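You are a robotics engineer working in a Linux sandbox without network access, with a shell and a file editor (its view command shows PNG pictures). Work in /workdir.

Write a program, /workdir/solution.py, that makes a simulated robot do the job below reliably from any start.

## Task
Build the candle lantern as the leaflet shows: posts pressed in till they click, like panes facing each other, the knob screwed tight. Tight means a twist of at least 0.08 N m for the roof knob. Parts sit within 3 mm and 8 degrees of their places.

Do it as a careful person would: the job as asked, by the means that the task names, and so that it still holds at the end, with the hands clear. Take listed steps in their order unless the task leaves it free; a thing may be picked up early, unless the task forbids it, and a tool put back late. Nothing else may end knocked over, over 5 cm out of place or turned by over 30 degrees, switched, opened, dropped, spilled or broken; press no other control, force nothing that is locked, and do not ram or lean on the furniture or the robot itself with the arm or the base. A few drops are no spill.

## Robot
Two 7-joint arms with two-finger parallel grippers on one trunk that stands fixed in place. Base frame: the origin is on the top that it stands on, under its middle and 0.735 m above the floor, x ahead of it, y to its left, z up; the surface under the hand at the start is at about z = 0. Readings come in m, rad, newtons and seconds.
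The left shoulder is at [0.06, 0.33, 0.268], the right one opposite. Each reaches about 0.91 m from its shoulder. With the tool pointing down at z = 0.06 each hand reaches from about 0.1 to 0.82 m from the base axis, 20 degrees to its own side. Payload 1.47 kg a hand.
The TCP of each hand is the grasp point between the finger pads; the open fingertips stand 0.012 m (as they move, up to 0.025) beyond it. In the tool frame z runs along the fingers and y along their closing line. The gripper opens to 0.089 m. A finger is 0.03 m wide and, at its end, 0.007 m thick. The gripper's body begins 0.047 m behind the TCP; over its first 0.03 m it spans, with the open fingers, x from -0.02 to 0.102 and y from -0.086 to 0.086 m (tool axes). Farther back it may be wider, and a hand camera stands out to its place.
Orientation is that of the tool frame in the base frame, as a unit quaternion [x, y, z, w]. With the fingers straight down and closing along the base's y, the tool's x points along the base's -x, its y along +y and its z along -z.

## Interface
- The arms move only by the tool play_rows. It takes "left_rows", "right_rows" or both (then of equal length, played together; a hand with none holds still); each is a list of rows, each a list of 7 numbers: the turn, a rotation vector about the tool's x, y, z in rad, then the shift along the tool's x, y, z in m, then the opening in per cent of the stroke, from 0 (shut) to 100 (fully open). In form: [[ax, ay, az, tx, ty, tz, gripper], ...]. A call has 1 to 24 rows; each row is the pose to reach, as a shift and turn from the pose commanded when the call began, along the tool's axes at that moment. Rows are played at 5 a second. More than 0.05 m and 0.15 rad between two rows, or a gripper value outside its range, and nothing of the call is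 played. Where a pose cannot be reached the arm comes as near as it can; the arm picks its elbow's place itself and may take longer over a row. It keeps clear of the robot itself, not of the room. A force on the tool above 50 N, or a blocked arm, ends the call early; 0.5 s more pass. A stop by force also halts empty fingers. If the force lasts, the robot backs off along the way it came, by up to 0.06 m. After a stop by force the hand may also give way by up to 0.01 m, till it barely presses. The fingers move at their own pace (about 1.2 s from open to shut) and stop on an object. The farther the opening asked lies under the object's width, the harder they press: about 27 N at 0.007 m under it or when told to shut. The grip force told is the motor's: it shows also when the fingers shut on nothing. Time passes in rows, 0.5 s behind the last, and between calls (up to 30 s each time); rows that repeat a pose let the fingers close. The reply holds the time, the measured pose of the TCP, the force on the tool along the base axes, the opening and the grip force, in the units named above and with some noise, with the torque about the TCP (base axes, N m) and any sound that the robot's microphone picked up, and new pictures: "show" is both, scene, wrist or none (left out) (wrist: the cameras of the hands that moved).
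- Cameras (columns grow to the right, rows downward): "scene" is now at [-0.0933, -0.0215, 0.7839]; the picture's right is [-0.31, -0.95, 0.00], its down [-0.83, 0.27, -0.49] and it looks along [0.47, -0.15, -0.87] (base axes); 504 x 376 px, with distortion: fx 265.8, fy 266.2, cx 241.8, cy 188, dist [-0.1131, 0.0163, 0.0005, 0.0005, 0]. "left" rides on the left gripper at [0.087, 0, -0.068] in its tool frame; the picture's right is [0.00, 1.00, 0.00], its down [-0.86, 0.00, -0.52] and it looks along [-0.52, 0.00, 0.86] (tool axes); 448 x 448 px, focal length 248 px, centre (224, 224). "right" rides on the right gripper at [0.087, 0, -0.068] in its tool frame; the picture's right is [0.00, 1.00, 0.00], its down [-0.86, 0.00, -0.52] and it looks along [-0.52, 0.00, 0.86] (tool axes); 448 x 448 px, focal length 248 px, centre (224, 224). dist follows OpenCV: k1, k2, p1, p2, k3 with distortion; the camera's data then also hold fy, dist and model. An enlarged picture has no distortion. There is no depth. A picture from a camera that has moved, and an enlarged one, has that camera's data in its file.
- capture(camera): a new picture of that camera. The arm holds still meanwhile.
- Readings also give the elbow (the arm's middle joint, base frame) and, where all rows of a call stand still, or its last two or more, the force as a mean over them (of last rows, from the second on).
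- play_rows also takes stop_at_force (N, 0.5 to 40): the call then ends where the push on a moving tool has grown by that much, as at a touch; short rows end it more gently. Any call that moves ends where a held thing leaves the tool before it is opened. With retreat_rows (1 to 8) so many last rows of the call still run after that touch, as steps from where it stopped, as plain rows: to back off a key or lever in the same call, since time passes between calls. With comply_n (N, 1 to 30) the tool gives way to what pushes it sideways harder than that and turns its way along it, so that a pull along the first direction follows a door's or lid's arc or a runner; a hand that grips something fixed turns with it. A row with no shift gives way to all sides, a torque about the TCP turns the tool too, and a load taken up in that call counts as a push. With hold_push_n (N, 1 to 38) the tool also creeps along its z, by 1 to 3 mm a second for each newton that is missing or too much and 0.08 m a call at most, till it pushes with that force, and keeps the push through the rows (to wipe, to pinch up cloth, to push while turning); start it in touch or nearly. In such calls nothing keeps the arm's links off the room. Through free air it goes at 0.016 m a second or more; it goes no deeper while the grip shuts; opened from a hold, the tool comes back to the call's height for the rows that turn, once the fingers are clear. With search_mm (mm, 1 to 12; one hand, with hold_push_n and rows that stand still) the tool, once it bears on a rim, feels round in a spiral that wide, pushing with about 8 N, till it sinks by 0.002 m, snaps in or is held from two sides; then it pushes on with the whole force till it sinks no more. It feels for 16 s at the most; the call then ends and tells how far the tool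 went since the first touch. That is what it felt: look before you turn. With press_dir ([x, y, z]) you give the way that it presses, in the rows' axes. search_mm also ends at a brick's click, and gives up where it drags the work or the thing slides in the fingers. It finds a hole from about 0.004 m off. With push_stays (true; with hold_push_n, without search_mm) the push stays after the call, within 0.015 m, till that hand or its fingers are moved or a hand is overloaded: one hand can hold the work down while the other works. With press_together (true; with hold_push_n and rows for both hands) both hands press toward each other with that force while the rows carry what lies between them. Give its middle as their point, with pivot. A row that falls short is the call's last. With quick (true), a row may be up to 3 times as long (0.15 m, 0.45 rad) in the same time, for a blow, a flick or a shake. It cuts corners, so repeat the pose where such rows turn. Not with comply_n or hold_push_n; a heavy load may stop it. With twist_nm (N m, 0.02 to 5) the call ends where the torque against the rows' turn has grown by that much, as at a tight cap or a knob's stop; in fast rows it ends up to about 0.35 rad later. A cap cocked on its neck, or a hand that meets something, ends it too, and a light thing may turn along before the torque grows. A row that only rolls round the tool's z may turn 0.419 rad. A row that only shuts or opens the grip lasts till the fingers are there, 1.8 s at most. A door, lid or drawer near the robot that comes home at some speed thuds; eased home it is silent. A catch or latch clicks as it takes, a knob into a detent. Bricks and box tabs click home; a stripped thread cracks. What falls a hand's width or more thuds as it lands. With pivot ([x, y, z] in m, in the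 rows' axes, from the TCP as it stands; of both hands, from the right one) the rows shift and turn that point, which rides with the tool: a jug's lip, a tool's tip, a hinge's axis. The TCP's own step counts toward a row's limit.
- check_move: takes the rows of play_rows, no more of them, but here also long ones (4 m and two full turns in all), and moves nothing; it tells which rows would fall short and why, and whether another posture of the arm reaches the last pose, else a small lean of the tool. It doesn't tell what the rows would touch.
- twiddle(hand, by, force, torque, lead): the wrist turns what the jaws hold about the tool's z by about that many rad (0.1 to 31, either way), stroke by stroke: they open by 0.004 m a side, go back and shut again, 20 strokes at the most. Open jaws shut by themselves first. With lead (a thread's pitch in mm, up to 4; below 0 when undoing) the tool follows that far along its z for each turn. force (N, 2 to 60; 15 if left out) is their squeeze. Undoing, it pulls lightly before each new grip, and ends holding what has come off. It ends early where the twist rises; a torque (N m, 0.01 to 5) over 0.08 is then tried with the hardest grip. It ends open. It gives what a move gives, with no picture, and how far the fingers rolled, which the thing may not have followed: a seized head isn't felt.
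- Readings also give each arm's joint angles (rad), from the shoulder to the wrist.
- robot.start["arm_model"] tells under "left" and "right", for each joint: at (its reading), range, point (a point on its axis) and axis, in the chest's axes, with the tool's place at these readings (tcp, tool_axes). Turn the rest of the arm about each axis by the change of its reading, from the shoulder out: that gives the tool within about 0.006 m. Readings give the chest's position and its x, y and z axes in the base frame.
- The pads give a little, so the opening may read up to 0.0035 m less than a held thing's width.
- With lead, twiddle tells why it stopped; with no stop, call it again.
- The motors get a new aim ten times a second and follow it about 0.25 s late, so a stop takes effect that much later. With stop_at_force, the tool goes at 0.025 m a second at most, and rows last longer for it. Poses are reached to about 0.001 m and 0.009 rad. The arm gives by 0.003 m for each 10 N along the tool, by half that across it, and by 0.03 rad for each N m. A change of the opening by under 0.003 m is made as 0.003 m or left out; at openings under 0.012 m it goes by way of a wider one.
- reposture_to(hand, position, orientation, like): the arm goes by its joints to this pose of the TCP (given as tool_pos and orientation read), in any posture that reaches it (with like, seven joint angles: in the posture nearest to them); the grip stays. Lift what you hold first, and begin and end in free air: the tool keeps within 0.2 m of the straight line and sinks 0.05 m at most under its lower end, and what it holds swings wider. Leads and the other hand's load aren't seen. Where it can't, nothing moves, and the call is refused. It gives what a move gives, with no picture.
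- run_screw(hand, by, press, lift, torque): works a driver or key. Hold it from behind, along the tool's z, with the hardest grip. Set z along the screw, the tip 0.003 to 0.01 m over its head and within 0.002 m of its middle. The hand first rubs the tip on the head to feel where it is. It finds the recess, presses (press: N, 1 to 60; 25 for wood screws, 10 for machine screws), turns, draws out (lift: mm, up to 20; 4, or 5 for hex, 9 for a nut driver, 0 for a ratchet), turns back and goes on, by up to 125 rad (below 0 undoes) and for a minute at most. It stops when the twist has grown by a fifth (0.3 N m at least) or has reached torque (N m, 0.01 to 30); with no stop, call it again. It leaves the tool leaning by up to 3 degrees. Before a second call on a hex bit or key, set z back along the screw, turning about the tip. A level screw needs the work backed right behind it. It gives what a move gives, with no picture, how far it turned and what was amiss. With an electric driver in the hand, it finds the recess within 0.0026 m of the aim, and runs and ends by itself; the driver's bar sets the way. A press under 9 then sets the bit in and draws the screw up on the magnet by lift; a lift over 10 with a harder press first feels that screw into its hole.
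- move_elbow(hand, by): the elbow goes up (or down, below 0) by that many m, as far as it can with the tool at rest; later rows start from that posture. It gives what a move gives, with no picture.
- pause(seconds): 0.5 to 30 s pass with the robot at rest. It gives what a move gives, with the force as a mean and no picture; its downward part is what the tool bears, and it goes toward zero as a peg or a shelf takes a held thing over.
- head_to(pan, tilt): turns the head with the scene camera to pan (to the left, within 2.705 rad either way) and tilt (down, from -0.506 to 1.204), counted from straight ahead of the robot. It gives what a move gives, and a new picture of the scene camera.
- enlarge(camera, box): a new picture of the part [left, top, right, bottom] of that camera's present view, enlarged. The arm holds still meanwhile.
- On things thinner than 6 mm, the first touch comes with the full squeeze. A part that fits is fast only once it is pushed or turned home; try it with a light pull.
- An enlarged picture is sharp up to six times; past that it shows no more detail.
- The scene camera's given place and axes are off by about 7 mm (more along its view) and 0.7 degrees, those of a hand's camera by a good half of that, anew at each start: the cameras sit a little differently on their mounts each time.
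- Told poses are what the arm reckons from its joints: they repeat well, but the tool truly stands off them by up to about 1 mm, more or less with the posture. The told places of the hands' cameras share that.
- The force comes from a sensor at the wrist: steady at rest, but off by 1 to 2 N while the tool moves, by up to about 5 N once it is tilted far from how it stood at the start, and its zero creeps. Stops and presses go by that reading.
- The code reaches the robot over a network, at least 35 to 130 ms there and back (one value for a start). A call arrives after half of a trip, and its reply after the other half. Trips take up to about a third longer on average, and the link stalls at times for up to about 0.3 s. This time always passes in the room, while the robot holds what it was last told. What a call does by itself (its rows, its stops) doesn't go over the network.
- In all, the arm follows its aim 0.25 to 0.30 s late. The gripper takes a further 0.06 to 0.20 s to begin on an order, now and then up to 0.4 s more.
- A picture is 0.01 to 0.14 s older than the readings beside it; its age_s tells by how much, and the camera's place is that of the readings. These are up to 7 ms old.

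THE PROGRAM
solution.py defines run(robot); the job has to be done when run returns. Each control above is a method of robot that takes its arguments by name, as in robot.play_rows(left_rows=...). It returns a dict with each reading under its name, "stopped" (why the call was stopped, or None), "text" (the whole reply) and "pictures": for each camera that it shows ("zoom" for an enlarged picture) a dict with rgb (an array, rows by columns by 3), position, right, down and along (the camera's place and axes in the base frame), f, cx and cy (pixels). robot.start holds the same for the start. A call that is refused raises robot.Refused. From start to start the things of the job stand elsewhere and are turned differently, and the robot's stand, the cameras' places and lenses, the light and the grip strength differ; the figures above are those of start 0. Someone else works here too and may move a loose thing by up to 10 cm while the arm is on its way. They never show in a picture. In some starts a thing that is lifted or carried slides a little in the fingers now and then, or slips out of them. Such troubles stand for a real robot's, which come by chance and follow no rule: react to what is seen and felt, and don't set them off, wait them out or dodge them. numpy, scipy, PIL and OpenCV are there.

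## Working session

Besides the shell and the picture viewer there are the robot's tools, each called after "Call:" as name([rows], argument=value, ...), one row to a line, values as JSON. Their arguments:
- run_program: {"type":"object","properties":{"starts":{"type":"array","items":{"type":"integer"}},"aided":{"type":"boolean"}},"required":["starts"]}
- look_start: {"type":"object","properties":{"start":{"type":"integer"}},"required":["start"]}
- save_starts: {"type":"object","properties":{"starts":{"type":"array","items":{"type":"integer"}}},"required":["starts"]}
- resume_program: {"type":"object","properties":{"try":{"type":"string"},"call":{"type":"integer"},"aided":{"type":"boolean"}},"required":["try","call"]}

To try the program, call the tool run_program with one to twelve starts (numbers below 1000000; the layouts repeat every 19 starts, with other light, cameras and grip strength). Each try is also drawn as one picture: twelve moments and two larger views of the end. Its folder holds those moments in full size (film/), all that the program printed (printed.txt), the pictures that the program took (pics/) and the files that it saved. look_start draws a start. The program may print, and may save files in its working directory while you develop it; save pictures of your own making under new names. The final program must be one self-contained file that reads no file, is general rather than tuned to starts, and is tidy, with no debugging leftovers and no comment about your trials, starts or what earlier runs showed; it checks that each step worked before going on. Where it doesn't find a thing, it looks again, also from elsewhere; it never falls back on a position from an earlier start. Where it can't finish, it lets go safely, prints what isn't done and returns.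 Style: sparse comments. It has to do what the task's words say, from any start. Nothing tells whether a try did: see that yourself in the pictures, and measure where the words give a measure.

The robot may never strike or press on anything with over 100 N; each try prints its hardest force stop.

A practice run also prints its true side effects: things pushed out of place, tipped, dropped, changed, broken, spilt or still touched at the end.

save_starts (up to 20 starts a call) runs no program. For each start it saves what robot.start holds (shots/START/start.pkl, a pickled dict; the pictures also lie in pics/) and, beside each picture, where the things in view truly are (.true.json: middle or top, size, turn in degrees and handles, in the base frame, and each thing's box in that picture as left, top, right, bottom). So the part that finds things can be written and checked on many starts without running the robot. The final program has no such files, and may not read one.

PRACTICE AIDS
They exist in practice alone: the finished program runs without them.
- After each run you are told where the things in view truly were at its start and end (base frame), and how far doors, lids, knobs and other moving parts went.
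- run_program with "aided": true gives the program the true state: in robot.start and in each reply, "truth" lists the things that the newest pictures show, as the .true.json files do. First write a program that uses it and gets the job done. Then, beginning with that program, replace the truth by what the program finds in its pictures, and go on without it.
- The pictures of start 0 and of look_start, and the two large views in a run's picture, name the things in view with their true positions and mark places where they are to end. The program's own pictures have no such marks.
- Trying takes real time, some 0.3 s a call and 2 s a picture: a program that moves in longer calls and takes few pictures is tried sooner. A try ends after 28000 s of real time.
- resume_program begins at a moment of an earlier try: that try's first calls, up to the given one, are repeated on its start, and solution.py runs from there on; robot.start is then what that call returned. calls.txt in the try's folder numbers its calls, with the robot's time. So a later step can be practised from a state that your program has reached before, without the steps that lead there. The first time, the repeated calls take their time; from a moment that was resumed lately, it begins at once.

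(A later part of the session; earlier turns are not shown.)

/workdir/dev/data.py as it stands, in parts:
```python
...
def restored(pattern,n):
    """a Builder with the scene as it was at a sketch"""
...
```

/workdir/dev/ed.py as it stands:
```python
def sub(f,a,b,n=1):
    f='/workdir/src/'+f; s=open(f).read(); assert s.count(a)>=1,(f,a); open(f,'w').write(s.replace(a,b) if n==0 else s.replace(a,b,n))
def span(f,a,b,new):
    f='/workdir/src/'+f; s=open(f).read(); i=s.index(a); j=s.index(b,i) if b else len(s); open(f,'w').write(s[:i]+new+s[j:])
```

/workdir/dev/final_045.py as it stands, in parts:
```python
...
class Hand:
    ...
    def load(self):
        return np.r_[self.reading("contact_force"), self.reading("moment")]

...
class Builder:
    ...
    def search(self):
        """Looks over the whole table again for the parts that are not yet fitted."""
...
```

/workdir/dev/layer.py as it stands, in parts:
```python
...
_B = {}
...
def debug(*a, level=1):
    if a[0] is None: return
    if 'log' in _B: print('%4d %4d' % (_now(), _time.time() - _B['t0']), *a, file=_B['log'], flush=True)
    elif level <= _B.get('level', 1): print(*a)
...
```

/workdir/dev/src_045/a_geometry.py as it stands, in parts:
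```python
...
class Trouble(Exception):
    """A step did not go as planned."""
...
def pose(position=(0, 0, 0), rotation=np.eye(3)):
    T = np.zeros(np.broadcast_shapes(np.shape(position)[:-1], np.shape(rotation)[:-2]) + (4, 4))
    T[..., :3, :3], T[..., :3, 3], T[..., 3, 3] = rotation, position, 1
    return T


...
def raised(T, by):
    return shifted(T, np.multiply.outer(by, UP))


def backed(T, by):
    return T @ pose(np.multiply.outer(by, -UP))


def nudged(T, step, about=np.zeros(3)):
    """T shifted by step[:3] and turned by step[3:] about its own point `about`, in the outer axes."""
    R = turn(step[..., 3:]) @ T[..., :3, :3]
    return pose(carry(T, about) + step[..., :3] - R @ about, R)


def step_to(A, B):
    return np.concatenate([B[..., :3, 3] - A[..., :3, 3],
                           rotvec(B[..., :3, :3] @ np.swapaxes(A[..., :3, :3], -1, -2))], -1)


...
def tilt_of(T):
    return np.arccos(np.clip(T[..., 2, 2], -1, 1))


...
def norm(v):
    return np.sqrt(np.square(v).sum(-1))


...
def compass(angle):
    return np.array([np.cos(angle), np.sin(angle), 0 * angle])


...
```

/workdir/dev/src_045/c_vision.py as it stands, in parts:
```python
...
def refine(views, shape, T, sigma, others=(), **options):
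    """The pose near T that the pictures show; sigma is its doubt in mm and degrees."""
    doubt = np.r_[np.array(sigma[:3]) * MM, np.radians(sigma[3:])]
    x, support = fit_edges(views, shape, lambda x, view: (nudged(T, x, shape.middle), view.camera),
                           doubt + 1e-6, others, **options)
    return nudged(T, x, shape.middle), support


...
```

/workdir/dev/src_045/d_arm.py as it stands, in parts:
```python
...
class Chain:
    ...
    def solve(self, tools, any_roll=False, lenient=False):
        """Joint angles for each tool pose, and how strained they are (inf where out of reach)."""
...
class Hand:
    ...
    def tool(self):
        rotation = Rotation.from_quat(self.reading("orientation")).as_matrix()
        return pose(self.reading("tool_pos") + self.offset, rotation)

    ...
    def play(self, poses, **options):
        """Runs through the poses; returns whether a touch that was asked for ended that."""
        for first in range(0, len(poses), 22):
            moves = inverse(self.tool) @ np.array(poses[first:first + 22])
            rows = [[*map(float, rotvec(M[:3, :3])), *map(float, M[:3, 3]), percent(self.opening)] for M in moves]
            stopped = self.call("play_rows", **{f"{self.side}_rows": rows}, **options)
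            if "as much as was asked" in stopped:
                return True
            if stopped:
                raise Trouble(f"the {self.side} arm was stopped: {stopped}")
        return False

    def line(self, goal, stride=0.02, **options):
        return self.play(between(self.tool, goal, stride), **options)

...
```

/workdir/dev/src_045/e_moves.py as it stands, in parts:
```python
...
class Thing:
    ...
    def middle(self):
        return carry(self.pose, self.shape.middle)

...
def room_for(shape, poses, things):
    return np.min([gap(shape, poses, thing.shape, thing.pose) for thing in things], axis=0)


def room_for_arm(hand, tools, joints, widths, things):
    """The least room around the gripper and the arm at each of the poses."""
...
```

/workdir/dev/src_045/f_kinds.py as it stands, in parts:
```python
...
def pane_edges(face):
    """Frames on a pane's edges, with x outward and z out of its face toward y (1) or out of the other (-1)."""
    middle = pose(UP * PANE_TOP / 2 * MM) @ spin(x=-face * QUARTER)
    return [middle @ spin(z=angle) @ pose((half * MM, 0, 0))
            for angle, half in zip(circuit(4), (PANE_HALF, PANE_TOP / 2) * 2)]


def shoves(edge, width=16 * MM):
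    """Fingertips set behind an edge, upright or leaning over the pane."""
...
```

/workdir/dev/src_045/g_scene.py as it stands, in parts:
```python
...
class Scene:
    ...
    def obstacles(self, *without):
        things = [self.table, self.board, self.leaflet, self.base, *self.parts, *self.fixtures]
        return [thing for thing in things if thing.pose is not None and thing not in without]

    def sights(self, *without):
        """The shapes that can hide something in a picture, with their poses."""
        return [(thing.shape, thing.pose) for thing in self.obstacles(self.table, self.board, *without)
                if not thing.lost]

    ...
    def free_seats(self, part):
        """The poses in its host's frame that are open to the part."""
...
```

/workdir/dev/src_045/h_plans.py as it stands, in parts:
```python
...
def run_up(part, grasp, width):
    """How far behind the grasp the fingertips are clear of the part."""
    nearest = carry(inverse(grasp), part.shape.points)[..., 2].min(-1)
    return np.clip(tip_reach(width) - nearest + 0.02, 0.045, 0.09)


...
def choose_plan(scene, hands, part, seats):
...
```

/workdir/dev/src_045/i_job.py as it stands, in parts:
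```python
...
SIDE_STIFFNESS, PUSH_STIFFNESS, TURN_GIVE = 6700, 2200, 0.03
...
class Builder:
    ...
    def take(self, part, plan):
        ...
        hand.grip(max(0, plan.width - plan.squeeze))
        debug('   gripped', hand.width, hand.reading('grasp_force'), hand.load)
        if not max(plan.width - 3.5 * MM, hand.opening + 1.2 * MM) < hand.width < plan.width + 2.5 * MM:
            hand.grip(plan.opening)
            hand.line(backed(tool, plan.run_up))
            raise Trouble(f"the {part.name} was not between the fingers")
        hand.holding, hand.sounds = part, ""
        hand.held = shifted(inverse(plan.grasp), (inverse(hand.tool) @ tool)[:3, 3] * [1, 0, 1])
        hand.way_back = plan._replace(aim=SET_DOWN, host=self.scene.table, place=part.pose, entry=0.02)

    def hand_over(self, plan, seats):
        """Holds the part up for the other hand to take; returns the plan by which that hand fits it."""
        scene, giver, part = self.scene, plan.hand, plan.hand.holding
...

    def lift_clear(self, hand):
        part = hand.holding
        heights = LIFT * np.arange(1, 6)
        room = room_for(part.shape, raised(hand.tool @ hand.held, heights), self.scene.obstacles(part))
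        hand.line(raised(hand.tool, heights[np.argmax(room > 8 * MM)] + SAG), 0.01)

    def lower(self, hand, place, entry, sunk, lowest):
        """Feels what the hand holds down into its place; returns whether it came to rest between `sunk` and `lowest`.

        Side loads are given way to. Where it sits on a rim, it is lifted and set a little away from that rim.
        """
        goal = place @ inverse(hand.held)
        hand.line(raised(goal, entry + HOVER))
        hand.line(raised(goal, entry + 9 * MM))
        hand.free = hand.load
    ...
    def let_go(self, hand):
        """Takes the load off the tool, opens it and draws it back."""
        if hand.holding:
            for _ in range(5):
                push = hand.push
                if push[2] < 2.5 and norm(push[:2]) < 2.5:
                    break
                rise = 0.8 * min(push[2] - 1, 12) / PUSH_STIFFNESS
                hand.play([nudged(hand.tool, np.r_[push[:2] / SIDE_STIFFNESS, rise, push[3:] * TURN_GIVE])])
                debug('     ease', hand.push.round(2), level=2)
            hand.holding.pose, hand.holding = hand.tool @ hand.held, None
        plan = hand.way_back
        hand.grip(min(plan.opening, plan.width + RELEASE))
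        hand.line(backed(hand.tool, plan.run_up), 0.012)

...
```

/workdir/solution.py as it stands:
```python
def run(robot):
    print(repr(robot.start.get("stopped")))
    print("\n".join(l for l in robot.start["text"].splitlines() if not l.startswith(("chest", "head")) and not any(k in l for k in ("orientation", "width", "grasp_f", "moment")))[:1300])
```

```bash
cd /workdir && cp dev/final_045.py solution.py; cat dev/dv.py; sed -n 1,60p dev/data.py | cut -c1-220; ls shots | tr '\n' ' '
```

```text
"""dev helpers: load the sources and pictures, draw overlays"""
import glob, pickle, os, time
exec(''.join(open(f).read() for f in sorted(glob.glob('/workdir/src/[a-z]_*.py'))+['/workdir/dev/layer.py']))
np.set_printoptions(precision=4, suppress=True, linewidth=170)
def toolpose(r,h): return pose(r[h+'_tool_pos'], Rotation.from_quat(r[h+'_orientation']).as_matrix())
def load(f, mount=None, h='right'):
    P, r = pickle.load(open('/workdir/runs/'+f+'.pkl' if not f.startswith('/') else f,'rb'))
    g = None
    v = View(P, np.eye(4) if mount is None else mount, np.zeros(3), [(gripper(r[h+'_width']),toolpose(r,h))] if h!='scene' else []); v.r=r
    return v
def overlay(v, items, others=(), k=2, gamma=0.65, col=(0,255,255)):
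    im = cv2.resize((255*(v.rgb/255.)**gamma).astype(np.uint8), None, fx=k, fy=k, interpolation=cv2.INTER_CUBIC).copy()
    for shape,T in items:
        idx = visible_edges(v, shape, T, v.camera, others)
        for u in v.project(carry(T, shape.at[idx])):
            cv2.circle(im, tuple(np.round(((u+.5)*k-.5)*8).astype(int)), 8, col, -1, cv2.LINE_AA, 3)
    return im
def save(ims, name='a', cols=2):
    H=max(i.shape[0] for i in ims); W=max(i.shape[1] for i in ims); rows=(len(ims)+cols-1)//cols
    o=np.zeros((rows*H,cols*W,3),np.uint8)
    for n,i in enumerate(ims): o[n//cols*H:n//cols*H+i.shape[0], n%cols*W:n%cols*W+i.shape[1]]=i
    cv2.imwrite(f'/workdir/v/{name}.png', o[...,::-1])
def show(T): return 'p %s rv %s' % (np.round(T[:3,3]*1000,2), np.round(np.degrees(rotvec(T[:3,:3])),2))
def kload(pattern):
    f=sorted(glob.glob('/workdir/runs/'+pattern+'*.pkl'))[0]; d=pickle.load(open(f,'rb')); V=[]
    for v in d['views']:
        T=v['told']; V.append(View(dict(rgb=v['rgb'],position=T[:3,3],right=T[:3,0],down=T[:3,1],along=T[:3,2],f=v['f'],cx=v['centre'][0]+.5,cy=v['centre'][1]+.5),v['mount'],v['cast'],[(gripper(v['width']),v['tool'])]))
    return V,d
from dv import *
RUNS={13:'011_start13',**{n:'012_start%d'%n for n in (0,7,8,11,15,18,1,17)}}
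def truth(n):
    out={}
    for cam in ('scene','left','right'):
        for t in __import__('json').load(open(f'/workdir/shots/{n%19}/pics/000_{cam}.true.json'))['things']: out[(t['name'],tuple(np.round(t['centre'],2)))]=t
    return list(out.values())
def views(n,kind,M):
    return [load(f'{RUNS[n]}/{h}_{kind}{k}',M[h],h) for h in M for k in range(3 if kind=='s' else 5)]
def calibrate0(V,B,M):
    for sg,r in (([.004]*3+[.01]+[.005]*3+[.008]*3,4),([.001]*3+[.003]+[.001]*3+[.002]*3,3)):
        x,s=fit_edges(V,BASE,lambda x,v:(nudged(B,np.r_[x[:3],0,0,x[3]]),v.camera@pose(x[4:7],turn(x[7:]))),sg,rounds=r)
        B=nudged(B,np.r_[x[:3],0,0,x[3]]); M[:]=M@pose(x[4:7],turn(x[7:]))
    return B,s
if __name__=='__main__':
    cal={}
    for n in RUNS:
        M={h:np.eye(4) for h in ('left','right')}
        for h in M:
            t=time.time(); B,s=calibrate0(views(n,'c',{h:M[h]}),flat([0.46+0.05*(n==0)+0.003,-0.034,0.009]),M[h]); print(n,h,show(B),show(M[h]),round(s,2),round(time.time()-t,1))
        cal[n]=M
    pickle.dump(cal,open('cal.pkl','wb'))
    save([v.rgb for v in views(13,'s',M)+views(17,'s',M)],cols=4)
SHEET=[(x,y+dy,z+dz) for x in (-210,210) for y,z in ((-96.5,5),(51,264)) for dy,dz in ((0,0),(1.8,-0.9))]
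def world(n):
    out=[]
    for t in truth(n):
        nm=t['name']; c=np.array(t['centre']); yaw=np.radians(t['yaw'])
        sh={'red candle':CANDLE,'orange lantern pane':ORANGE_PANE,'white lantern pane':WHITE_PANE,'lantern roof':ROOF,'lantern post':POST,'roof knob':KNOB,'lantern base':BASE}.get(nm)
        if sh is None: continue
        out.append((nm,sh,flat(c-[0,0,t['size'][2]/2],yaw),t['tilt']))
    return out
def balanced(n,M):
    S,C=[],[]
    for h in M:
        s=views(n,'s',{h:M[h]}); c=views(n,'c',{h:M[h]}); cast=colour_cast(s)
        for v in s+c: v.cast=cast
        S+=s; C+=c
    return S,C
def classes(v,others=()):
    cols=dict(green=(0,90,0),yellow=(255,220,0),red=(255,0,0),brown=(255,0,255),white=(120,200,255))
    im=sum(v.colours[k][...,None]*np.array(c) for k,c in cols.items())
    return (np.clip(im,0,255)*(0.35+0.65*v.uncovered(others))[...,None]).astype(np.uint8)

class FakeRobot:
    class Refused(Exception): pass
    def __init__(s,n): s.start=pickle.load(open(f'/workdir/shots/{n%19}/start.pkl','rb'))
def surveyed(n):
    f=f'/workdir/dev/sv{n}.pkl'; b=Builder(FakeRobot(n)); sc=b.scene
    L=[sc.board,sc.leaflet,sc.roof,sc.base,*sc.posts,*sc.panes,sc.candle,sc.knob]
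    if not os.path.exists(f):
        S,C=balanced(n,pickle.load(open('/workdir/dev/cal2.pkl','rb'))[n])
        for t in L: sc.find(t,S)
        pickle.dump([t.pose for t in L],open(f,'wb'))
    for t,p in zip(L,pickle.load(open(f,'rb'))): t.pose,t.lost=p,p is None
    sc.note_holders(); return b
def restored(pattern,n):
    """a Builder with the scene as it was at a sketch"""
    V,d=kload(pattern); b=Builder(FakeRobot(n)); sc=b.scene
    first=kload(pattern.split('/')[0]+'/k001')[1]
0 1 10 11 116 12 13 14 15 16 17 18 2 221 223 225 231 233 235 243 248 3 4 46 5 6 60 7 8 9 
```

Call:
save_starts(starts=[313,314])

```text
shots/313: start.pkl, pics/000_scene.true.json, pics/000_right.true.json, pics/000_left.true.json
shots/314: start.pkl, pics/000_scene.true.json, pics/000_right.true.json, pics/000_left.true.json
```

View /workdir/runs/052_start313/k027_find_orange_pane.jpg

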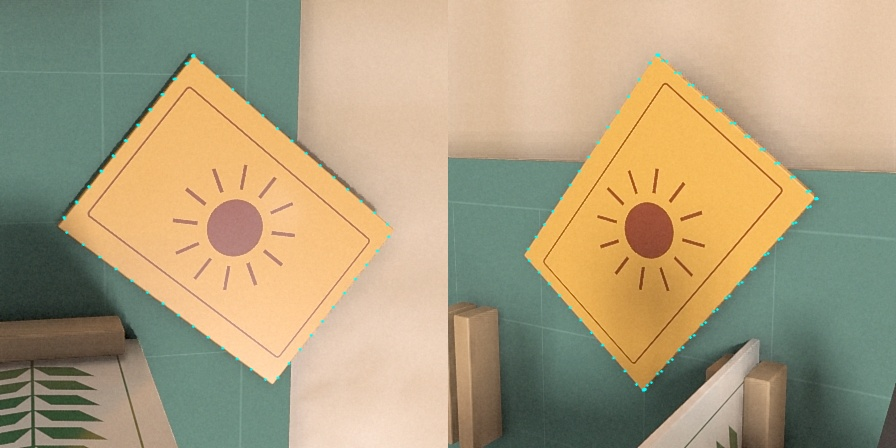

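```bash
cd /workdir/dev && cat > t60.py <<'E'
from data import *
import dv,sys; dv._B['level']=0
b,V,d=restored('052_start313/k027',313); sc=b.scene
part=[p for p in sc.panes if p.name=='orange pane' and p.seat is None][0]; print(part.middle)
face=np.sign(part.pose[2,1]); things=sc.obstacles(part)
for edge in pane_edges(face):
    fam=shoves(edge); picks=part.pose@fam.tools; print('edge at',(part.pose@edge)[:3,3].round(3))
    back=run_up(part,fam.tools,fam.width)
    for h in b.hands:
        for k in range(16):
            out=[]
            for T in (picks[k],backed(picks[k],back[k]),raised(picks[k],0.05)):
                j,s=h.chain.solve(T[None])
                if np.isfinite(s[0]):
                    r=[room_for_arm(h,T[None],j,[fam.width,fam.width+0.008],[t])[0] for t in things]; out.append('%s %.0f'%(things[int(np.argmin(r))].name,min(r)/MM))
                else: out.append('-')
            if out!=['-']*3: print('  ',h.side,k,'lean %.2f'%fam.costs[k],out, h.chain.solve(picks[k][None])[0][0].round(2))
print(b.hands[0].chain.low,b.hands[0].chain.high)
E
python t60.py
```

```text
[ 0.8067 -0.0485  0.011 ]
edge at [ 0.783 -0.077  0.011]
edge at [ 0.845 -0.08   0.011]
   left 12 lean 0.85 ['-', 'white pane 6', '-'] [0.46 1.6  0.   0.34 0.38 0.39 2.64]
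   left 13 lean 0.85 ['-', 'white pane 21', '-'] [ 0.48  1.4   0.    0.7   0.56  0.24 -0.67]
   left 14 lean 1.05 ['-', 'holder -5', '-'] [0.48 1.84 0.   0.05 0.6  0.27 2.46]
   left 15 lean 1.05 ['-', 'white pane -1', '-'] [ 0.48  1.83  0.    0.06  0.61  0.27 -0.7 ]
   right 14 lean 1.05 ['-', 'holder -5', '-'] [ 0.51  1.45  0.    0.56 -1.2   1.03 -1.33]
   right 15 lean 1.05 ['-', 'white pane -1', '-'] [ 0.52  1.5   0.    0.47 -1.18  1.07  1.76]
edge at [ 0.83  -0.02   0.011]
   right 8 lean 0.60 ['-', 'white pane 6', '-'] [0.33 1.47 0.   0.41 0.43 0.78 2.35]
   right 9 lean 0.60 ['-', 'white pane -10', '-'] [0.33 1.39 0.   0.56 0.45 0.72 0.74]
   right 10 lean 0.60 ['-', 'white pane 14', '-'] [ 0.32  1.48  0.    0.38  0.42  0.8  -0.78]
   right 11 lean 0.60 ['-', 'white pane -10', '-'] [ 0.32  1.54  0.    0.29  0.41  0.84 -2.33]
   right 12 lean 0.85 ['white pane -23', 'white pane -2', 'white pane 0'] [0.34 1.24 0.   0.9  1.07 0.45 1.73]
   right 13 lean 0.85 ['white pane -23', 'white pane -2', 'white pane -8'] [ 0.34  1.24  0.    0.9   1.07  0.45 -1.41]
   right 14 lean 1.05 ['white pane -30', 'white pane -13', 'holder -5'] [0.33 1.22 0.   0.97 1.62 0.47 1.21]
   right 15 lean 1.05 ['white pane -30', 'white pane -13', 'white pane -6'] [ 0.33  1.22  0.    0.97  1.62  0.47 -1.93]
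edge at [ 0.768 -0.017  0.011]
[-2.9543 -1.9246 -2.9543  0.7    -2.9543 -1.5581 -2.8043] [2.9543 1.9595 2.9543 3.0591 2.9543 3.0067 2.8043]
```

```bash
cd /workdir && ls v | head -40; cat dev/leafrect.py | head -20
```

```text
a.png
b.png
check_106_110.png
hidden_panes.png
m.png
m116.png
import pickle,glob,cv2,numpy as np
from PIL import Image
ims=[Image.open(f'leaf{k:02d}.png').rotate(180) for k in range(12)]
W=Image.new('RGB',(448*4,448*3))
for i,im in enumerate(ims): W.paste(im,((i%4)*448,(i//4)*448))
W.save('/workdir/v/a.png')
```

```bash
cd /workdir && d=$(dirname $(ls runs/*/leaf00.png | tail -1)); echo $d; cd $d && python /workdir/dev/leafrect.py
```

```text
runs/004_start1
```

View /workdir/v/a.png

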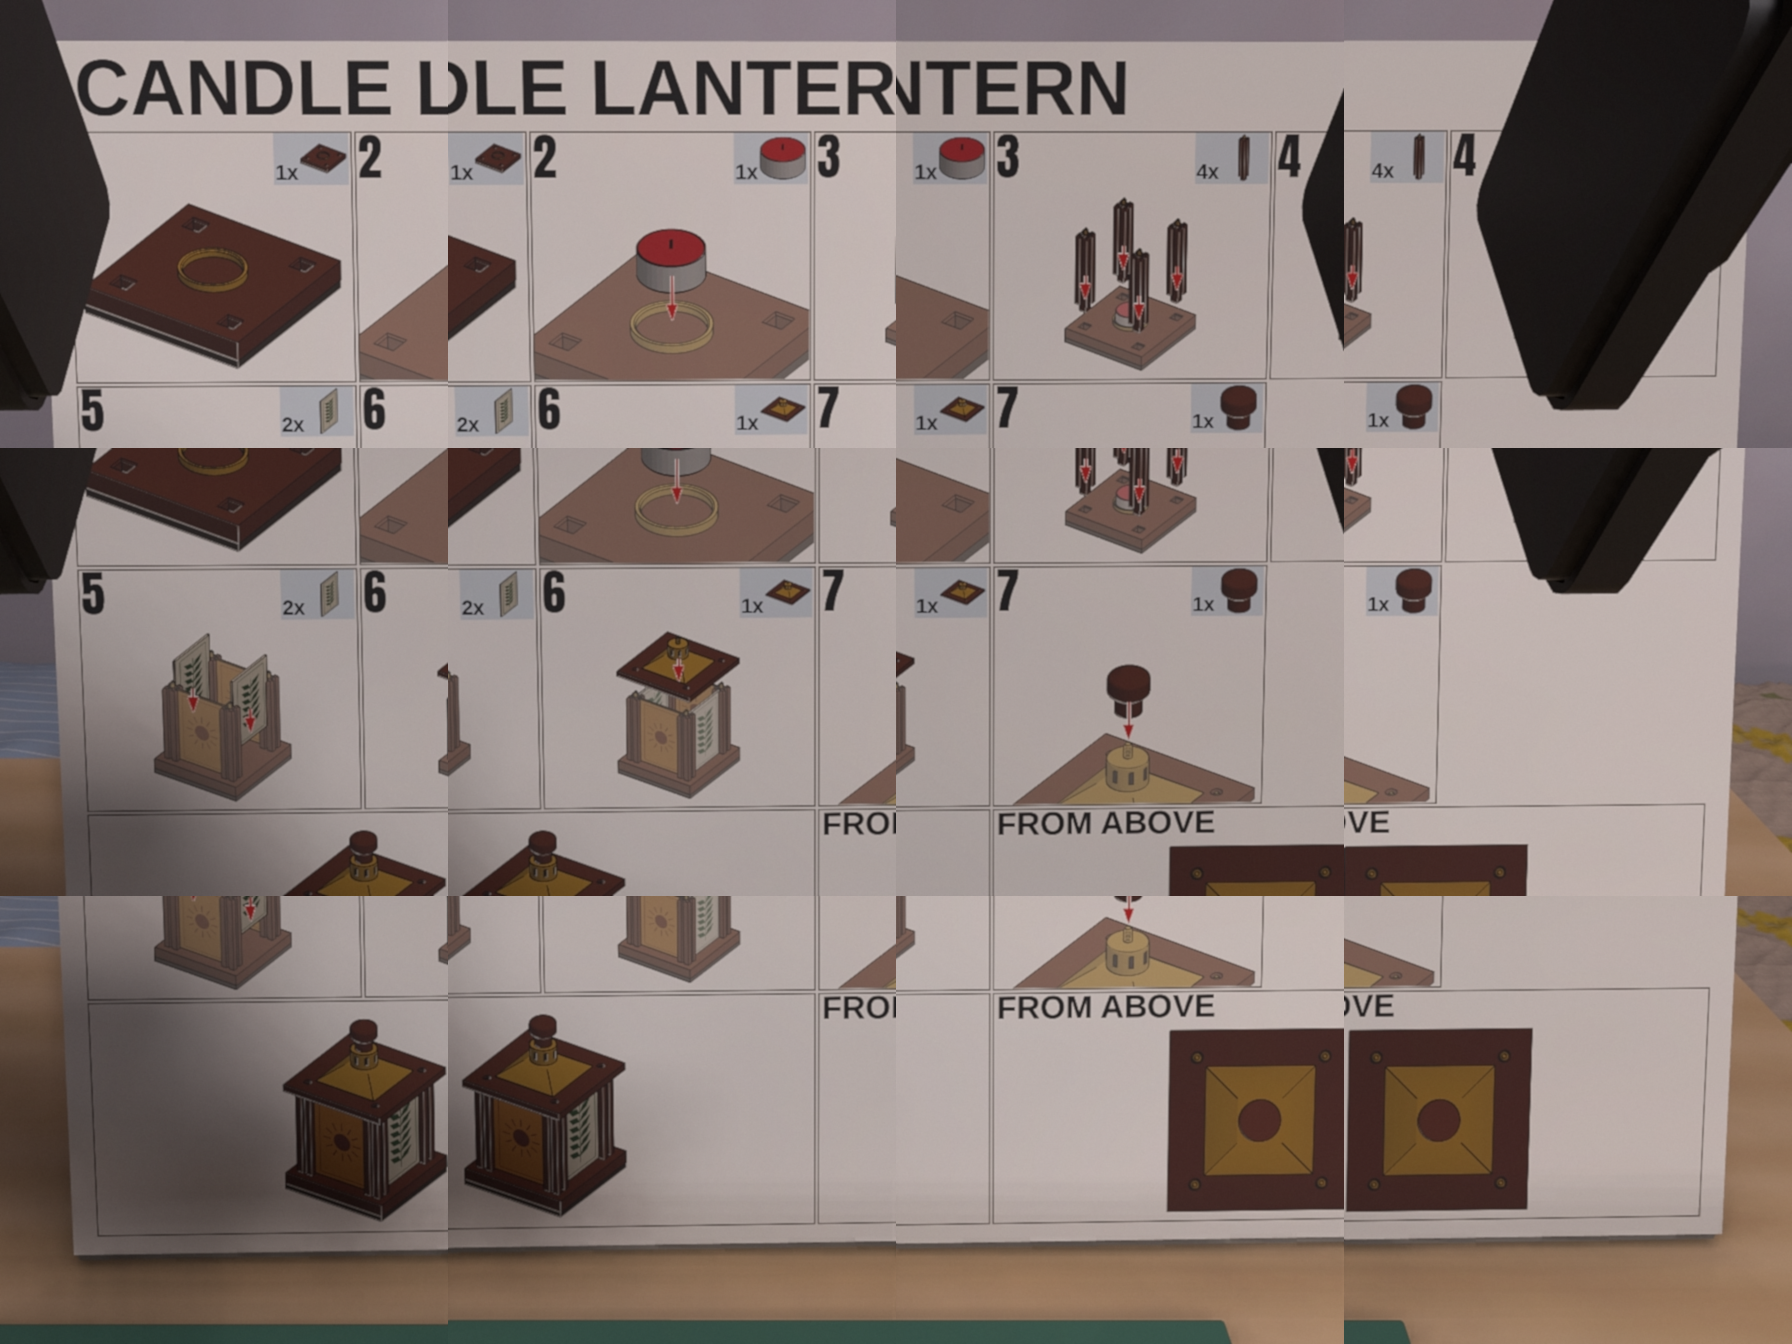

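```bash
cd /workdir/dev && grep -l "could not be fitted" ../runs/03[5-9]*/printed.txt ../runs/04[0-4]*/printed.txt | while read f; do d=$(dirname $f); echo $(basename $d) $(ls $d | grep -E 'k[0-9]+_find.*jpg' | tail -1) $(tail -3 $f | head -1 | cut -c1-70); done
cat > t61.py <<'E'
from data import *
import dv,sys; dv._B['level']=0
from multiprocessing import Pool
def one(a):
    r,k,name=a; b,V,d=restored(f'{r}/{k}',int(r.split('start')[1])); sc=b.scene; t=time.time()
    part=min((p for p in sc.parts if p.name==name and p.seat is None),key=lambda p:norm((p.pose-d['poses'][0])[:3,3])); seats=sc.free_seats(part); out=[r,k,name,part.middle.round(3),'tilt %d'%np.degrees(np.arccos(abs(part.pose[2,1])))]
    for p in sc.panes:
        if p is not part and p.seat is None: out+=['w/o',p.middle.round(2)]; p.pose=None
    for _ in range(5):
        try: plan=choose_plan(sc,b.hands,part,seats)
        except Trouble as e: out.append('NONE'); break
        pick=part.pose@plan.grasp; part.pose=plan.host.pose@plan.place
        out+=['>',plan.aim,plan.hand.side,'%.1f'%plan.cost,'lean %d'%(180-np.degrees(tilt_of(pick))),part.middle.round(3)]
        if plan.aim in (FIT,HAND_OVER): break
    return ' '.join(map(str,out+[round(time.time()-t),'s']))
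if __name__=='__main__':
    with Pool(2) as p: print('\n'.join(p.map(one,[tuple(a.split(',')) for a in sys.argv[1:]],1)))
E
python t61.py "052_start313,k027,orange pane"
```

```text
035_start231 k006_find_orange_pane.jpg Trying again: no hand can get at the orange pane.
038_start243 k076_find_white_pane.jpg orange pane:6; orange pane:6; white pane:2; white pane:9 FAILED
038_start246 k039_find_orange_pane.jpg orange pane:2; orange pane:9 FAILED
038_start248 k042_find_orange_pane.jpg orange pane:9 FAILED; orange pane:3 FAILED
040_start243 k013_find_white_pane.jpg Trying again: the fingers met something on their way to the white pane
041_start248 k014_find_orange_pane.jpg Stopped: the orange pane could not be fitted.
052_start313 k027 orange pane [ 0.807 -0.048  0.011] tilt 0 w/o [0.62 0.04 0.06] w/o [ 0.73 -0.09  0.06] > slide right 11.3 lean 48 [ 0.795 -0.058  0.011] NONE 18 s
```

```bash
cd /workdir/dev && python - <<'E'
from ed import *
span('i_job.py','    def lift_clear(self, hand):','    def lower(self','''    def ease(self, hand):
        """Gives way to the load on the tool till little is left of it."""
        for _ in range(8):
            push = hand.push
            if abs(push[2]) < 2.5 and norm(push[:2]) < 2.5 and norm(push[3:]) < 0.25:
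                break
            rise = 0.8 * np.clip(push[2] - 1, -12, 12) / PUSH_STIFFNESS
            hand.play([nudged(hand.tool, np.r_[push[:2] / SIDE_STIFFNESS, rise, push[3:] * TURN_GIVE])])
            debug('     ease', push.round(2), hand.push.round(2), hand.width, level=2)

    def lift_clear(self, hand):
        """Lifts what the hand holds clear of the things around it, easing it wherever it binds."""
        part, start = hand.holding, hand.tool
        heights = LIFT * np.arange(1, 6)
        room = room_for(part.shape, raised(start @ hand.held, heights), self.scene.obstacles(part))
        top = start[2, 3] + heights[np.argmax(room > 8 * MM)] + SAG
        for _ in range(4):
            if not hand.line(raised(hand.tool, top - hand.tool[2, 3]), 5 * MM, stop_at_force=6):
                return
            debug('   BINDS', ((hand.tool - start)[:3, 3] / MM).round(1), hand.push.round(2))
            self.ease(hand)
        hand.line(start, 5 * MM, stop_at_force=4)
        self.let_go(hand)
        raise Trouble(f"the {part.name} does not come free")

''')
span('i_job.py','''            for _ in range(5):
                push = hand.push
                if push[2] < 2.5''','            hand.holding.pose, hand.holding = hand.tool @ hand.held, None','''            self.ease(hand)
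''')
sub('i_job.py','''place=part.pose, entry=0.02)
''','''place=part.pose, entry=0.02)
        if plan.width < 5 * MM:
            self.ease(hand)
''')
sub('d_arm.py','''        for first in range(0, len(poses), 22):
''','''        for first in range(0, len(poses), 22):
            if first and norm(step_to(self.tool, poses[first - 1])) > 0.02:
                break
''')
E
diff -r src_045 ../src | head -90; grep -h " ease " ../runs/03[2-9]*/log.txt ../runs/052*/log.txt | wc -l
```

```text
diff -r src_045/d_arm.py ../src/d_arm.py
114a115,116
>             if first and norm(step_to(self.tool, poses[first - 1])) > 0.02:
>                 break
diff -r src_045/i_job.py ../src/i_job.py
230a231,232
>         if plan.width < 5 * MM:
>             self.ease(hand)
270a273,282
>     def ease(self, hand):
>         """Gives way to the load on the tool till little is left of it."""
>         for _ in range(8):
>             push = hand.push
>             if abs(push[2]) < 2.5 and norm(push[:2]) < 2.5 and norm(push[3:]) < 0.25:
>                 break
>             rise = 0.8 * np.clip(push[2] - 1, -12, 12) / PUSH_STIFFNESS
>             hand.play([nudged(hand.tool, np.r_[push[:2] / SIDE_STIFFNESS, rise, push[3:] * TURN_GIVE])])
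>             debug('     ease', push.round(2), hand.push.round(2), hand.width, level=2)
> 
272c284,285
<         part = hand.holding
---
>         """Lifts what the hand holds clear of the things around it, easing it wherever it binds."""
>         part, start = hand.holding, hand.tool
274,275c287,296
<         room = room_for(part.shape, raised(hand.tool @ hand.held, heights), self.scene.obstacles(part))
<         hand.line(raised(hand.tool, heights[np.argmax(room > 8 * MM)] + SAG), 0.01)
---
>         room = room_for(part.shape, raised(start @ hand.held, heights), self.scene.obstacles(part))
>         top = start[2, 3] + heights[np.argmax(room > 8 * MM)] + SAG
>         for _ in range(4):
>             if not hand.line(raised(hand.tool, top - hand.tool[2, 3]), 5 * MM, stop_at_force=6):
>                 return
>             debug('   BINDS', ((hand.tool - start)[:3, 3] / MM).round(1), hand.push.round(2))
>             self.ease(hand)
>         hand.line(start, 5 * MM, stop_at_force=4)
>         self.let_go(hand)
>         raise Trouble(f"the {part.name} does not come free")
376,382c397
<             for _ in range(5):
<                 push = hand.push
<                 if push[2] < 2.5 and norm(push[:2]) < 2.5:
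<                     break
<                 rise = 0.8 * min(push[2] - 1, 12) / PUSH_STIFFNESS
<                 hand.play([nudged(hand.tool, np.r_[push[:2] / SIDE_STIFFNESS, rise, push[3:] * TURN_GIVE])])
<                 debug('     ease', hand.push.round(2), level=2)
---
>             self.ease(hand)
630
```

```bash
cd /workdir/dev && python - <<'E'
from ed import *
sub('i_job.py','''        if plan.width < 5 * MM:
            self.ease(hand)
''','''        self.ease(hand)
''')
E
sed -n 60,80p data.py | cut -c1-200
cat > t62.py <<'E'
from data import *
import dv,sys,re; dv._B['level']=0
from multiprocessing import Pool
def one(f):
    r=f.split('/')[-2]; k=os.path.basename(f)[:4]; name=os.path.basename(f)[10:-4].replace('_',' ')
    b,V,d=restored(f'{r}/{k}',int(r.split('start')[1])); sc=b.scene
    if np.allclose(d['poses'][1],np.eye(4)): return None
    part=min((p for p in sc.parts if p.name==name and p.pose is not None),key=lambda p:norm((p.pose-d['poses'][0])[:3,3]))
    host,guide=part.host,part.kind.guide; V=V[:2]
    others=sc.sights(host,*(sc.posts if guide is FRAME else []))
    rng=np.random.default_rng(abs(hash(k))%1000); T=d['poses'][1]
    N=(1.2,1.2,0.4,0,0,0.7); W=(8,8,0.4,0,0,2)
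    t=time.time()
    s0=refine(V,guide,T,N,others)[1]; P1,s1=refine(V,guide,T,W,others,starts=150)
    T2=nudged(T,np.r_[compass(rng.uniform(0,6.3))*rng.uniform(4,13)*MM,0,0,rng.uniform(-2,2)*DEG])
    P2,s2=refine(V,guide,T2,N,others); P3,s3=refine(V,guide,T2,W,others,starts=150); P3,s3=refine(V,guide,P3,N,others)
    e=lambda P: norm((P-T)[:3,3])/MM
    return name.split()[-1],s0,s1,e(P1),s2,e(P2),s3,e(P3),time.time()-t
if __name__=='__main__':
    F=sorted(glob.glob('/workdir/runs/05*/k*_hand_*.pkl')+glob.glob('/workdir/runs/02[5-9]*/k*_hand_*.pkl')+glob.glob('/workdir/runs/03*/k*_hand_*.pkl')); F=F[::max(1,len(F)//220)]; print(len(F))
    with Pool(2) as p: R=[x for x in p.map(one,F,1) if x]
    for n in ('candle','post','pane','roof','knob'):
        A=np.array([x[1:] for x in R if x[0]==n])
        if len(A): bad=A[:,4]>2; print(n,len(A),'true s',np.percentile(A[:,0],[0,5,50]).round(2),'wide gain on true',(A[:,1]-A[:,0]).max().round(2),'| narrow wrong',bad.sum(),np.percentile(A[bad,3],[50,100]).round(2),'wide ok',(A[bad,6]<1.5).sum(),'gain',np.percentile((A[:,5]-A[:,3])[bad],[0,10,50]).round(2),'t',A[:,7].mean().round(1))
E
timeout 570 python t62.py
```

```text
    first=kload(pattern.split('/')[0]+'/k001')[1]
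    L=[sc.board,sc.leaflet,sc.base,*sc.parts]
    for t,(p,lost,seat) in zip(L,first['scene']): t.pose,t.lost=p,lost
    sc.note_holders()
    for t,(p,lost,seat) in zip(L,d['scene']):
        t.pose,t.lost=p,lost
        if t in sc.parts: t.seat=seat; t.fastened|=seat is not None
    for h,r in zip(b.hands,d['hands']): h.reply=r
    b.unseen=[]
    return b,V,d
def why(b,part,tools,widths,top=4):
  sc=b.scene
  for h in b.hands:
    j,s=h.chain.solve(tools); r=room_for_arm(h,tools,j,widths,sc.obstacles(part)); o=np.argsort(-np.where(np.isfinite(s),r,-1))[:top]
    print(h.side,'reachable',np.isfinite(s).sum(),'of',len(s),'best room',(r[o]*1000).round(1),'strain',s[o].round(2),'tool z',tools[o[0],:3,2].round(2),'x',tools[o[0],:3,0].round(2))
    for th in sc.obstacles(part):
        r=room_for_arm(h,tools[o],j[o],widths,[th])
        if r.min()<0.004: print('     ',th.name,(r*1000).round(1))
222
candle 20 true s [0.55 0.57 0.62] wide gain on true 0.02 | narrow wrong 20 [0.12 0.24] wide ok 20 gain [0.31 0.42 0.5 ] t 0.5
post 73 true s [0.49 0.55 0.65] wide gain on true 0.09 | narrow wrong 64 [0.3 0.5] wide ok 63 gain [0.15 0.19 0.34] t 0.7
pane 69 true s [0.09 0.09 0.48] wide gain on true 0.08 | narrow wrong 69 [0.19 0.3 ] wide ok 56 gain [0.01 0.04 0.28] t 2.1
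roof 8 true s [0.35 0.37 0.45] wide gain on true 0.0 | narrow wrong 8 [0.21 0.24] wide ok 5 gain [0.02 0.05 0.18] t 0.9
knob 8 true s [0.66 0.66 0.67] wide gain on true 0.0 | narrow wrong 8 [0.21 0.42] wide ok 8 gain [0.27 0.31 0.46] t 0.8
```

```bash
cd /workdir && grep -E "fell short|refused|was stopped|no clear way|cannot reach" runs/02[3-9]*/printed.txt runs/0[3-5]*/printed.txt | sed 's/printed.txt//' | cut -c6-150 | uniq -c | head -30; for d in runs/02[3-9]_* runs/0[3-5]*; do n=${d##*start}; [ $((n%19)) = 10 ] && echo $d $(tail -1 $d/printed.txt | cut -c1-50) $(grep -c Trying $d/printed.txt); done; grep -h " guide " runs/03[2-9]*/log.txt runs/0[45]*/log.txt | grep -o "support [0-9.]*" | sort | uniq -c | head -8 | tr '\n' ';'; sed -n 120,235p src/a_geometry.py | grep -n -A12 "^def lathe"
```

```text
      2 046_start314/:Trying again: play_rows was refused: row 1 steps farther than a row can; nothing moved.
      1 052_start314/:Trying again: play_rows was refused: row 1 steps farther than a row can; nothing moved.
      1 052_start314/:Trying again: the right arm was stopped: stopped in row 20 (left hand): the arm was blocked (arm near the other arm); the commanded
      1 052_start314/:Trying again: the right hand fell short of [0.17 0.2  0.09].
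runs/025_start105 The lantern is built. 0
runs/026_start77777 The lantern is built. 1
runs/028_start200 candle:3; orange pane:3; orange pane:5; white pane 0
runs/030_start219 post:2; post:2; post:2; Not done: orange pane, ora 0
runs/046_start314 The lantern is built. 7
runs/052_start314 The lantern is built. 4
runs/053_start314 right joints allow a turn about the tool's z of: [ 0
      1 support 0.33;      1 support 0.36;      1 support 0.37;      2 support 0.38;      4 support 0.40;      4 support 0.41;      5 support 0.42;      4 support 0.43;35:def lathe(profile, colour=None, sides=32):
36-    return Solid([p for radius, z in profile for p in circle(radius, z, sides=sides)], colour)
37-
38-
39-def marking(loop, normal=UP):
40-    return [(a, b, normal, normal, True) for a, b in zip(loop, loop[1:] + loop[:1])]
41-
42-
43-def along_edges(edges, spacing, least=1):
44-    samples = []
45-    for a, b, n1, n2, crease in edges:
46-        count = int(np.clip(round(norm(b - a) / spacing), 1, 40))
47-        shares = (np.arange(count) + 0.5) / count if count >= least else np.linspace(0.3, 0.7, least)
```

```bash
cd /workdir && grep -h -B3 "plan candle" runs/025_start105/log.txt runs/030_start219/log.txt | grep plan | cut -c1-150 | head; cat > solution.py <<'E'
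import numpy as np, re, pickle
from scipy.spatial.transform import Rotation as Ro
def run(robot):
    r = robot.start
    R0 = Ro.from_quat(r["right_orientation"]); p0 = np.array(r["right_tool_pos"])
    out = []
    for bearing in (-0.85, -0.2):
        d = np.array([np.cos(bearing), np.sin(bearing), 0])
        for z in (0.03, 0.08, 0.13, 0.18, 0.24, 0.3):
            line = []
            for yaw in (0, 1.57, 3.14):
                R = Ro.from_rotvec([0, 0, bearing + yaw]) * Ro.from_rotvec([0, np.pi, 0])
                ds = np.r_[0.3, np.arange(0.27, 0.07, -0.01)]
                P = [np.array([0.06, 0.33, z]) + k * d for k in ds]
                rows = [[*map(float, (R0.inv() * R).as_rotvec()), *map(float, R0.inv().apply(p - p0)), 38] for p in P]
                t = robot.check_move(right_rows=rows)["text"]
                out.append((bearing, z, yaw, t))
    pickle.dump(out, open("cm.pkl", "wb"))
    print(out[0][3][:500])
E
```

```text
 172  391    plans fit 0.01 [None, None]
 172  391    plans fit 0.004 [None, None]
 172  392    plans set down 0.01 [6.08, 2.8]
 172  392   plan candle right cost 2.80 STAGE set down p [ 3.7 -6.4 33.9] rv [-147.2   85.    22.2] -> table p [440. 225.   0.] rv [0. 0. 0.]
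 211  432    plans fit 0.01 [2.6, 1.56]
 211  432   plan candle right cost 1.56 final p [ 0.  0. 31.] rv [178.5  23.5  -0. ] -> base p [ 0.  0. 20.] rv [ 0.  0. 30.]grep: runs/025_start105/log.txt: No such file or directory
```

Call:
resume_program(try="052_start314", call=85)

```text
start 314: the program ran to its end; ended at 207 s after 36 calls; force stops 0; side effects: lantern light is still touched; picture: runs/055_start314/film.png
truly, at the start (base frame, m): red candle middle [0.152, 0.22, 0.009], turned -38.0 degrees; orange lantern pane middle [0.62, -0.092, 0.059], turned 0.0 degrees; orange lantern pane middle [0.735, 0.038, 0.059], turned 0.0 degrees; white lantern pane middle [0.735, -0.092, 0.059], turned 0.0 degrees; white lantern pane middle [0.62, 0.038, 0.059], turned 0.0 degrees; lantern roof middle [0.2, -0.08, 0.035], turned 0.0 degrees; lantern post middle [0.16, 0.055, 0.071], turned 0.0 degrees; lantern post middle [0.22, 0.055, 0.071], turned 0.0 degrees; lantern post middle [0.28, 0.055, 0.071], turned 0.0 degrees; lantern post middle [0.34, 0.055, 0.071], turned 0.0 degrees; roof knob middle [0.325, -0.13, 0.025], turned 0.0 degrees; lantern base middle [0.46, -0.03, 0.022], turned 0.0 degrees; green work board middle [0.46, -0.02, 0.014], turned 0.0 degrees; lantern leaflet middle [0.763, 0.275, 0.133], turned 2.0 degrees
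truly, at the end (base frame, m): red candle middle [0.151, 0.225, 0.114], turned -38.0 degrees; orange lantern pane middle [0.62, -0.092, 0.059], turned 0.0 degrees; orange lantern pane middle [0.735, 0.038, 0.059], turned 0.0 degrees; white lantern pane middle [0.735, -0.092, 0.059], turned 0.0 degrees; white lantern pane middle [0.62, 0.038, 0.059], turned 0.0 degrees; lantern roof middle [0.2, -0.08, 0.035], turned 0.0 degrees; lantern post middle [0.16, 0.055, 0.071], turned 0.0 degrees; lantern post middle [0.22, 0.055, 0.071], turned 0.0 degrees; lantern post middle [0.28, 0.055, 0.071], turned 0.0 degrees; lantern post middle [0.34, 0.055, 0.071], turned 0.0 degrees; roof knob middle [0.325, -0.13, 0.025], turned 0.0 degrees; green work board middle [0.46, -0.02, 0.014], turned 0.0 degrees; lantern base middle [0.46, -0.03, 0.022], turned 0.0 degrees
right hand would fall short: row 1, 2, 3, 4, 5, 6, 7, 8, 9, 10, 11, 12, 13, 14, 15, 16, 17, 18, 19, 20, 21 (row 1: the arm would meet the robot's body; short by 0.09 m and 1.449 rad; no clear posture reaches the last pose from here)
```

```bash
cd /workdir && cp dev/final_045.py solution.py; python - <<'E'
import pickle,re
for b,z,y,t in pickle.load(open('runs/055_start314/cm.pkl','rb')):
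    m=re.search(r'\(row (\d+): ([^;]*); short by ([\d.]+)',t)
    if m and m[1]!='1': print(b,z,y,'d=%.2f'%(0.27-0.01*(int(m[1])-2)),m[2][-22:],m[3])
    elif not m: print(b,z,y,t[:60])
E
```

```text
-0.85 0.03 1.57 d=0.23  meet the robot's body 0.004
-0.85 0.03 3.14 d=0.15 uld meet the other arm 0.009
-0.85 0.08 1.57 d=0.23  meet the robot's body 0.012
-0.85 0.08 3.14 d=0.15 uld meet the other arm 0.009
-0.85 0.13 1.57 d=0.24  meet the robot's body 0.006
-0.85 0.13 3.14 d=0.17 uld meet the other arm 0.007
-0.85 0.18 1.57 d=0.24  meet the robot's body 0.008
-0.85 0.18 3.14 d=0.17 uld meet the other arm 0.011
-0.85 0.24 1.57 d=0.24  meet the robot's body 0.006
-0.85 0.24 3.14 d=0.15 uld meet the other arm 0.009
-0.85 0.3 1.57 d=0.24  meet the robot's body 0.004
-0.85 0.3 3.14 d=0.13 uld meet the other arm 0.013
-0.2 0.03 1.57 d=0.15 uld meet the other arm 0.007
-0.2 0.03 3.14 d=0.12 uld meet the other arm 0.01
-0.2 0.08 1.57 d=0.13 uld meet the other arm 0.012
-0.2 0.08 3.14 d=0.12 uld meet the other arm 0.009
-0.2 0.13 1.57 d=0.13 uld meet the other arm 0.005
-0.2 0.13 3.14 d=0.12 uld meet the other arm 0.012
-0.2 0.18 1.57 d=0.12 uld meet the other arm 0.011
-0.2 0.18 3.14 d=0.13 uld meet the other arm 0.006
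-0.2 0.24 1.57 d=0.13 uld meet the other arm 0.01
-0.2 0.24 3.14 d=0.09 uld meet the other arm 0.01
```

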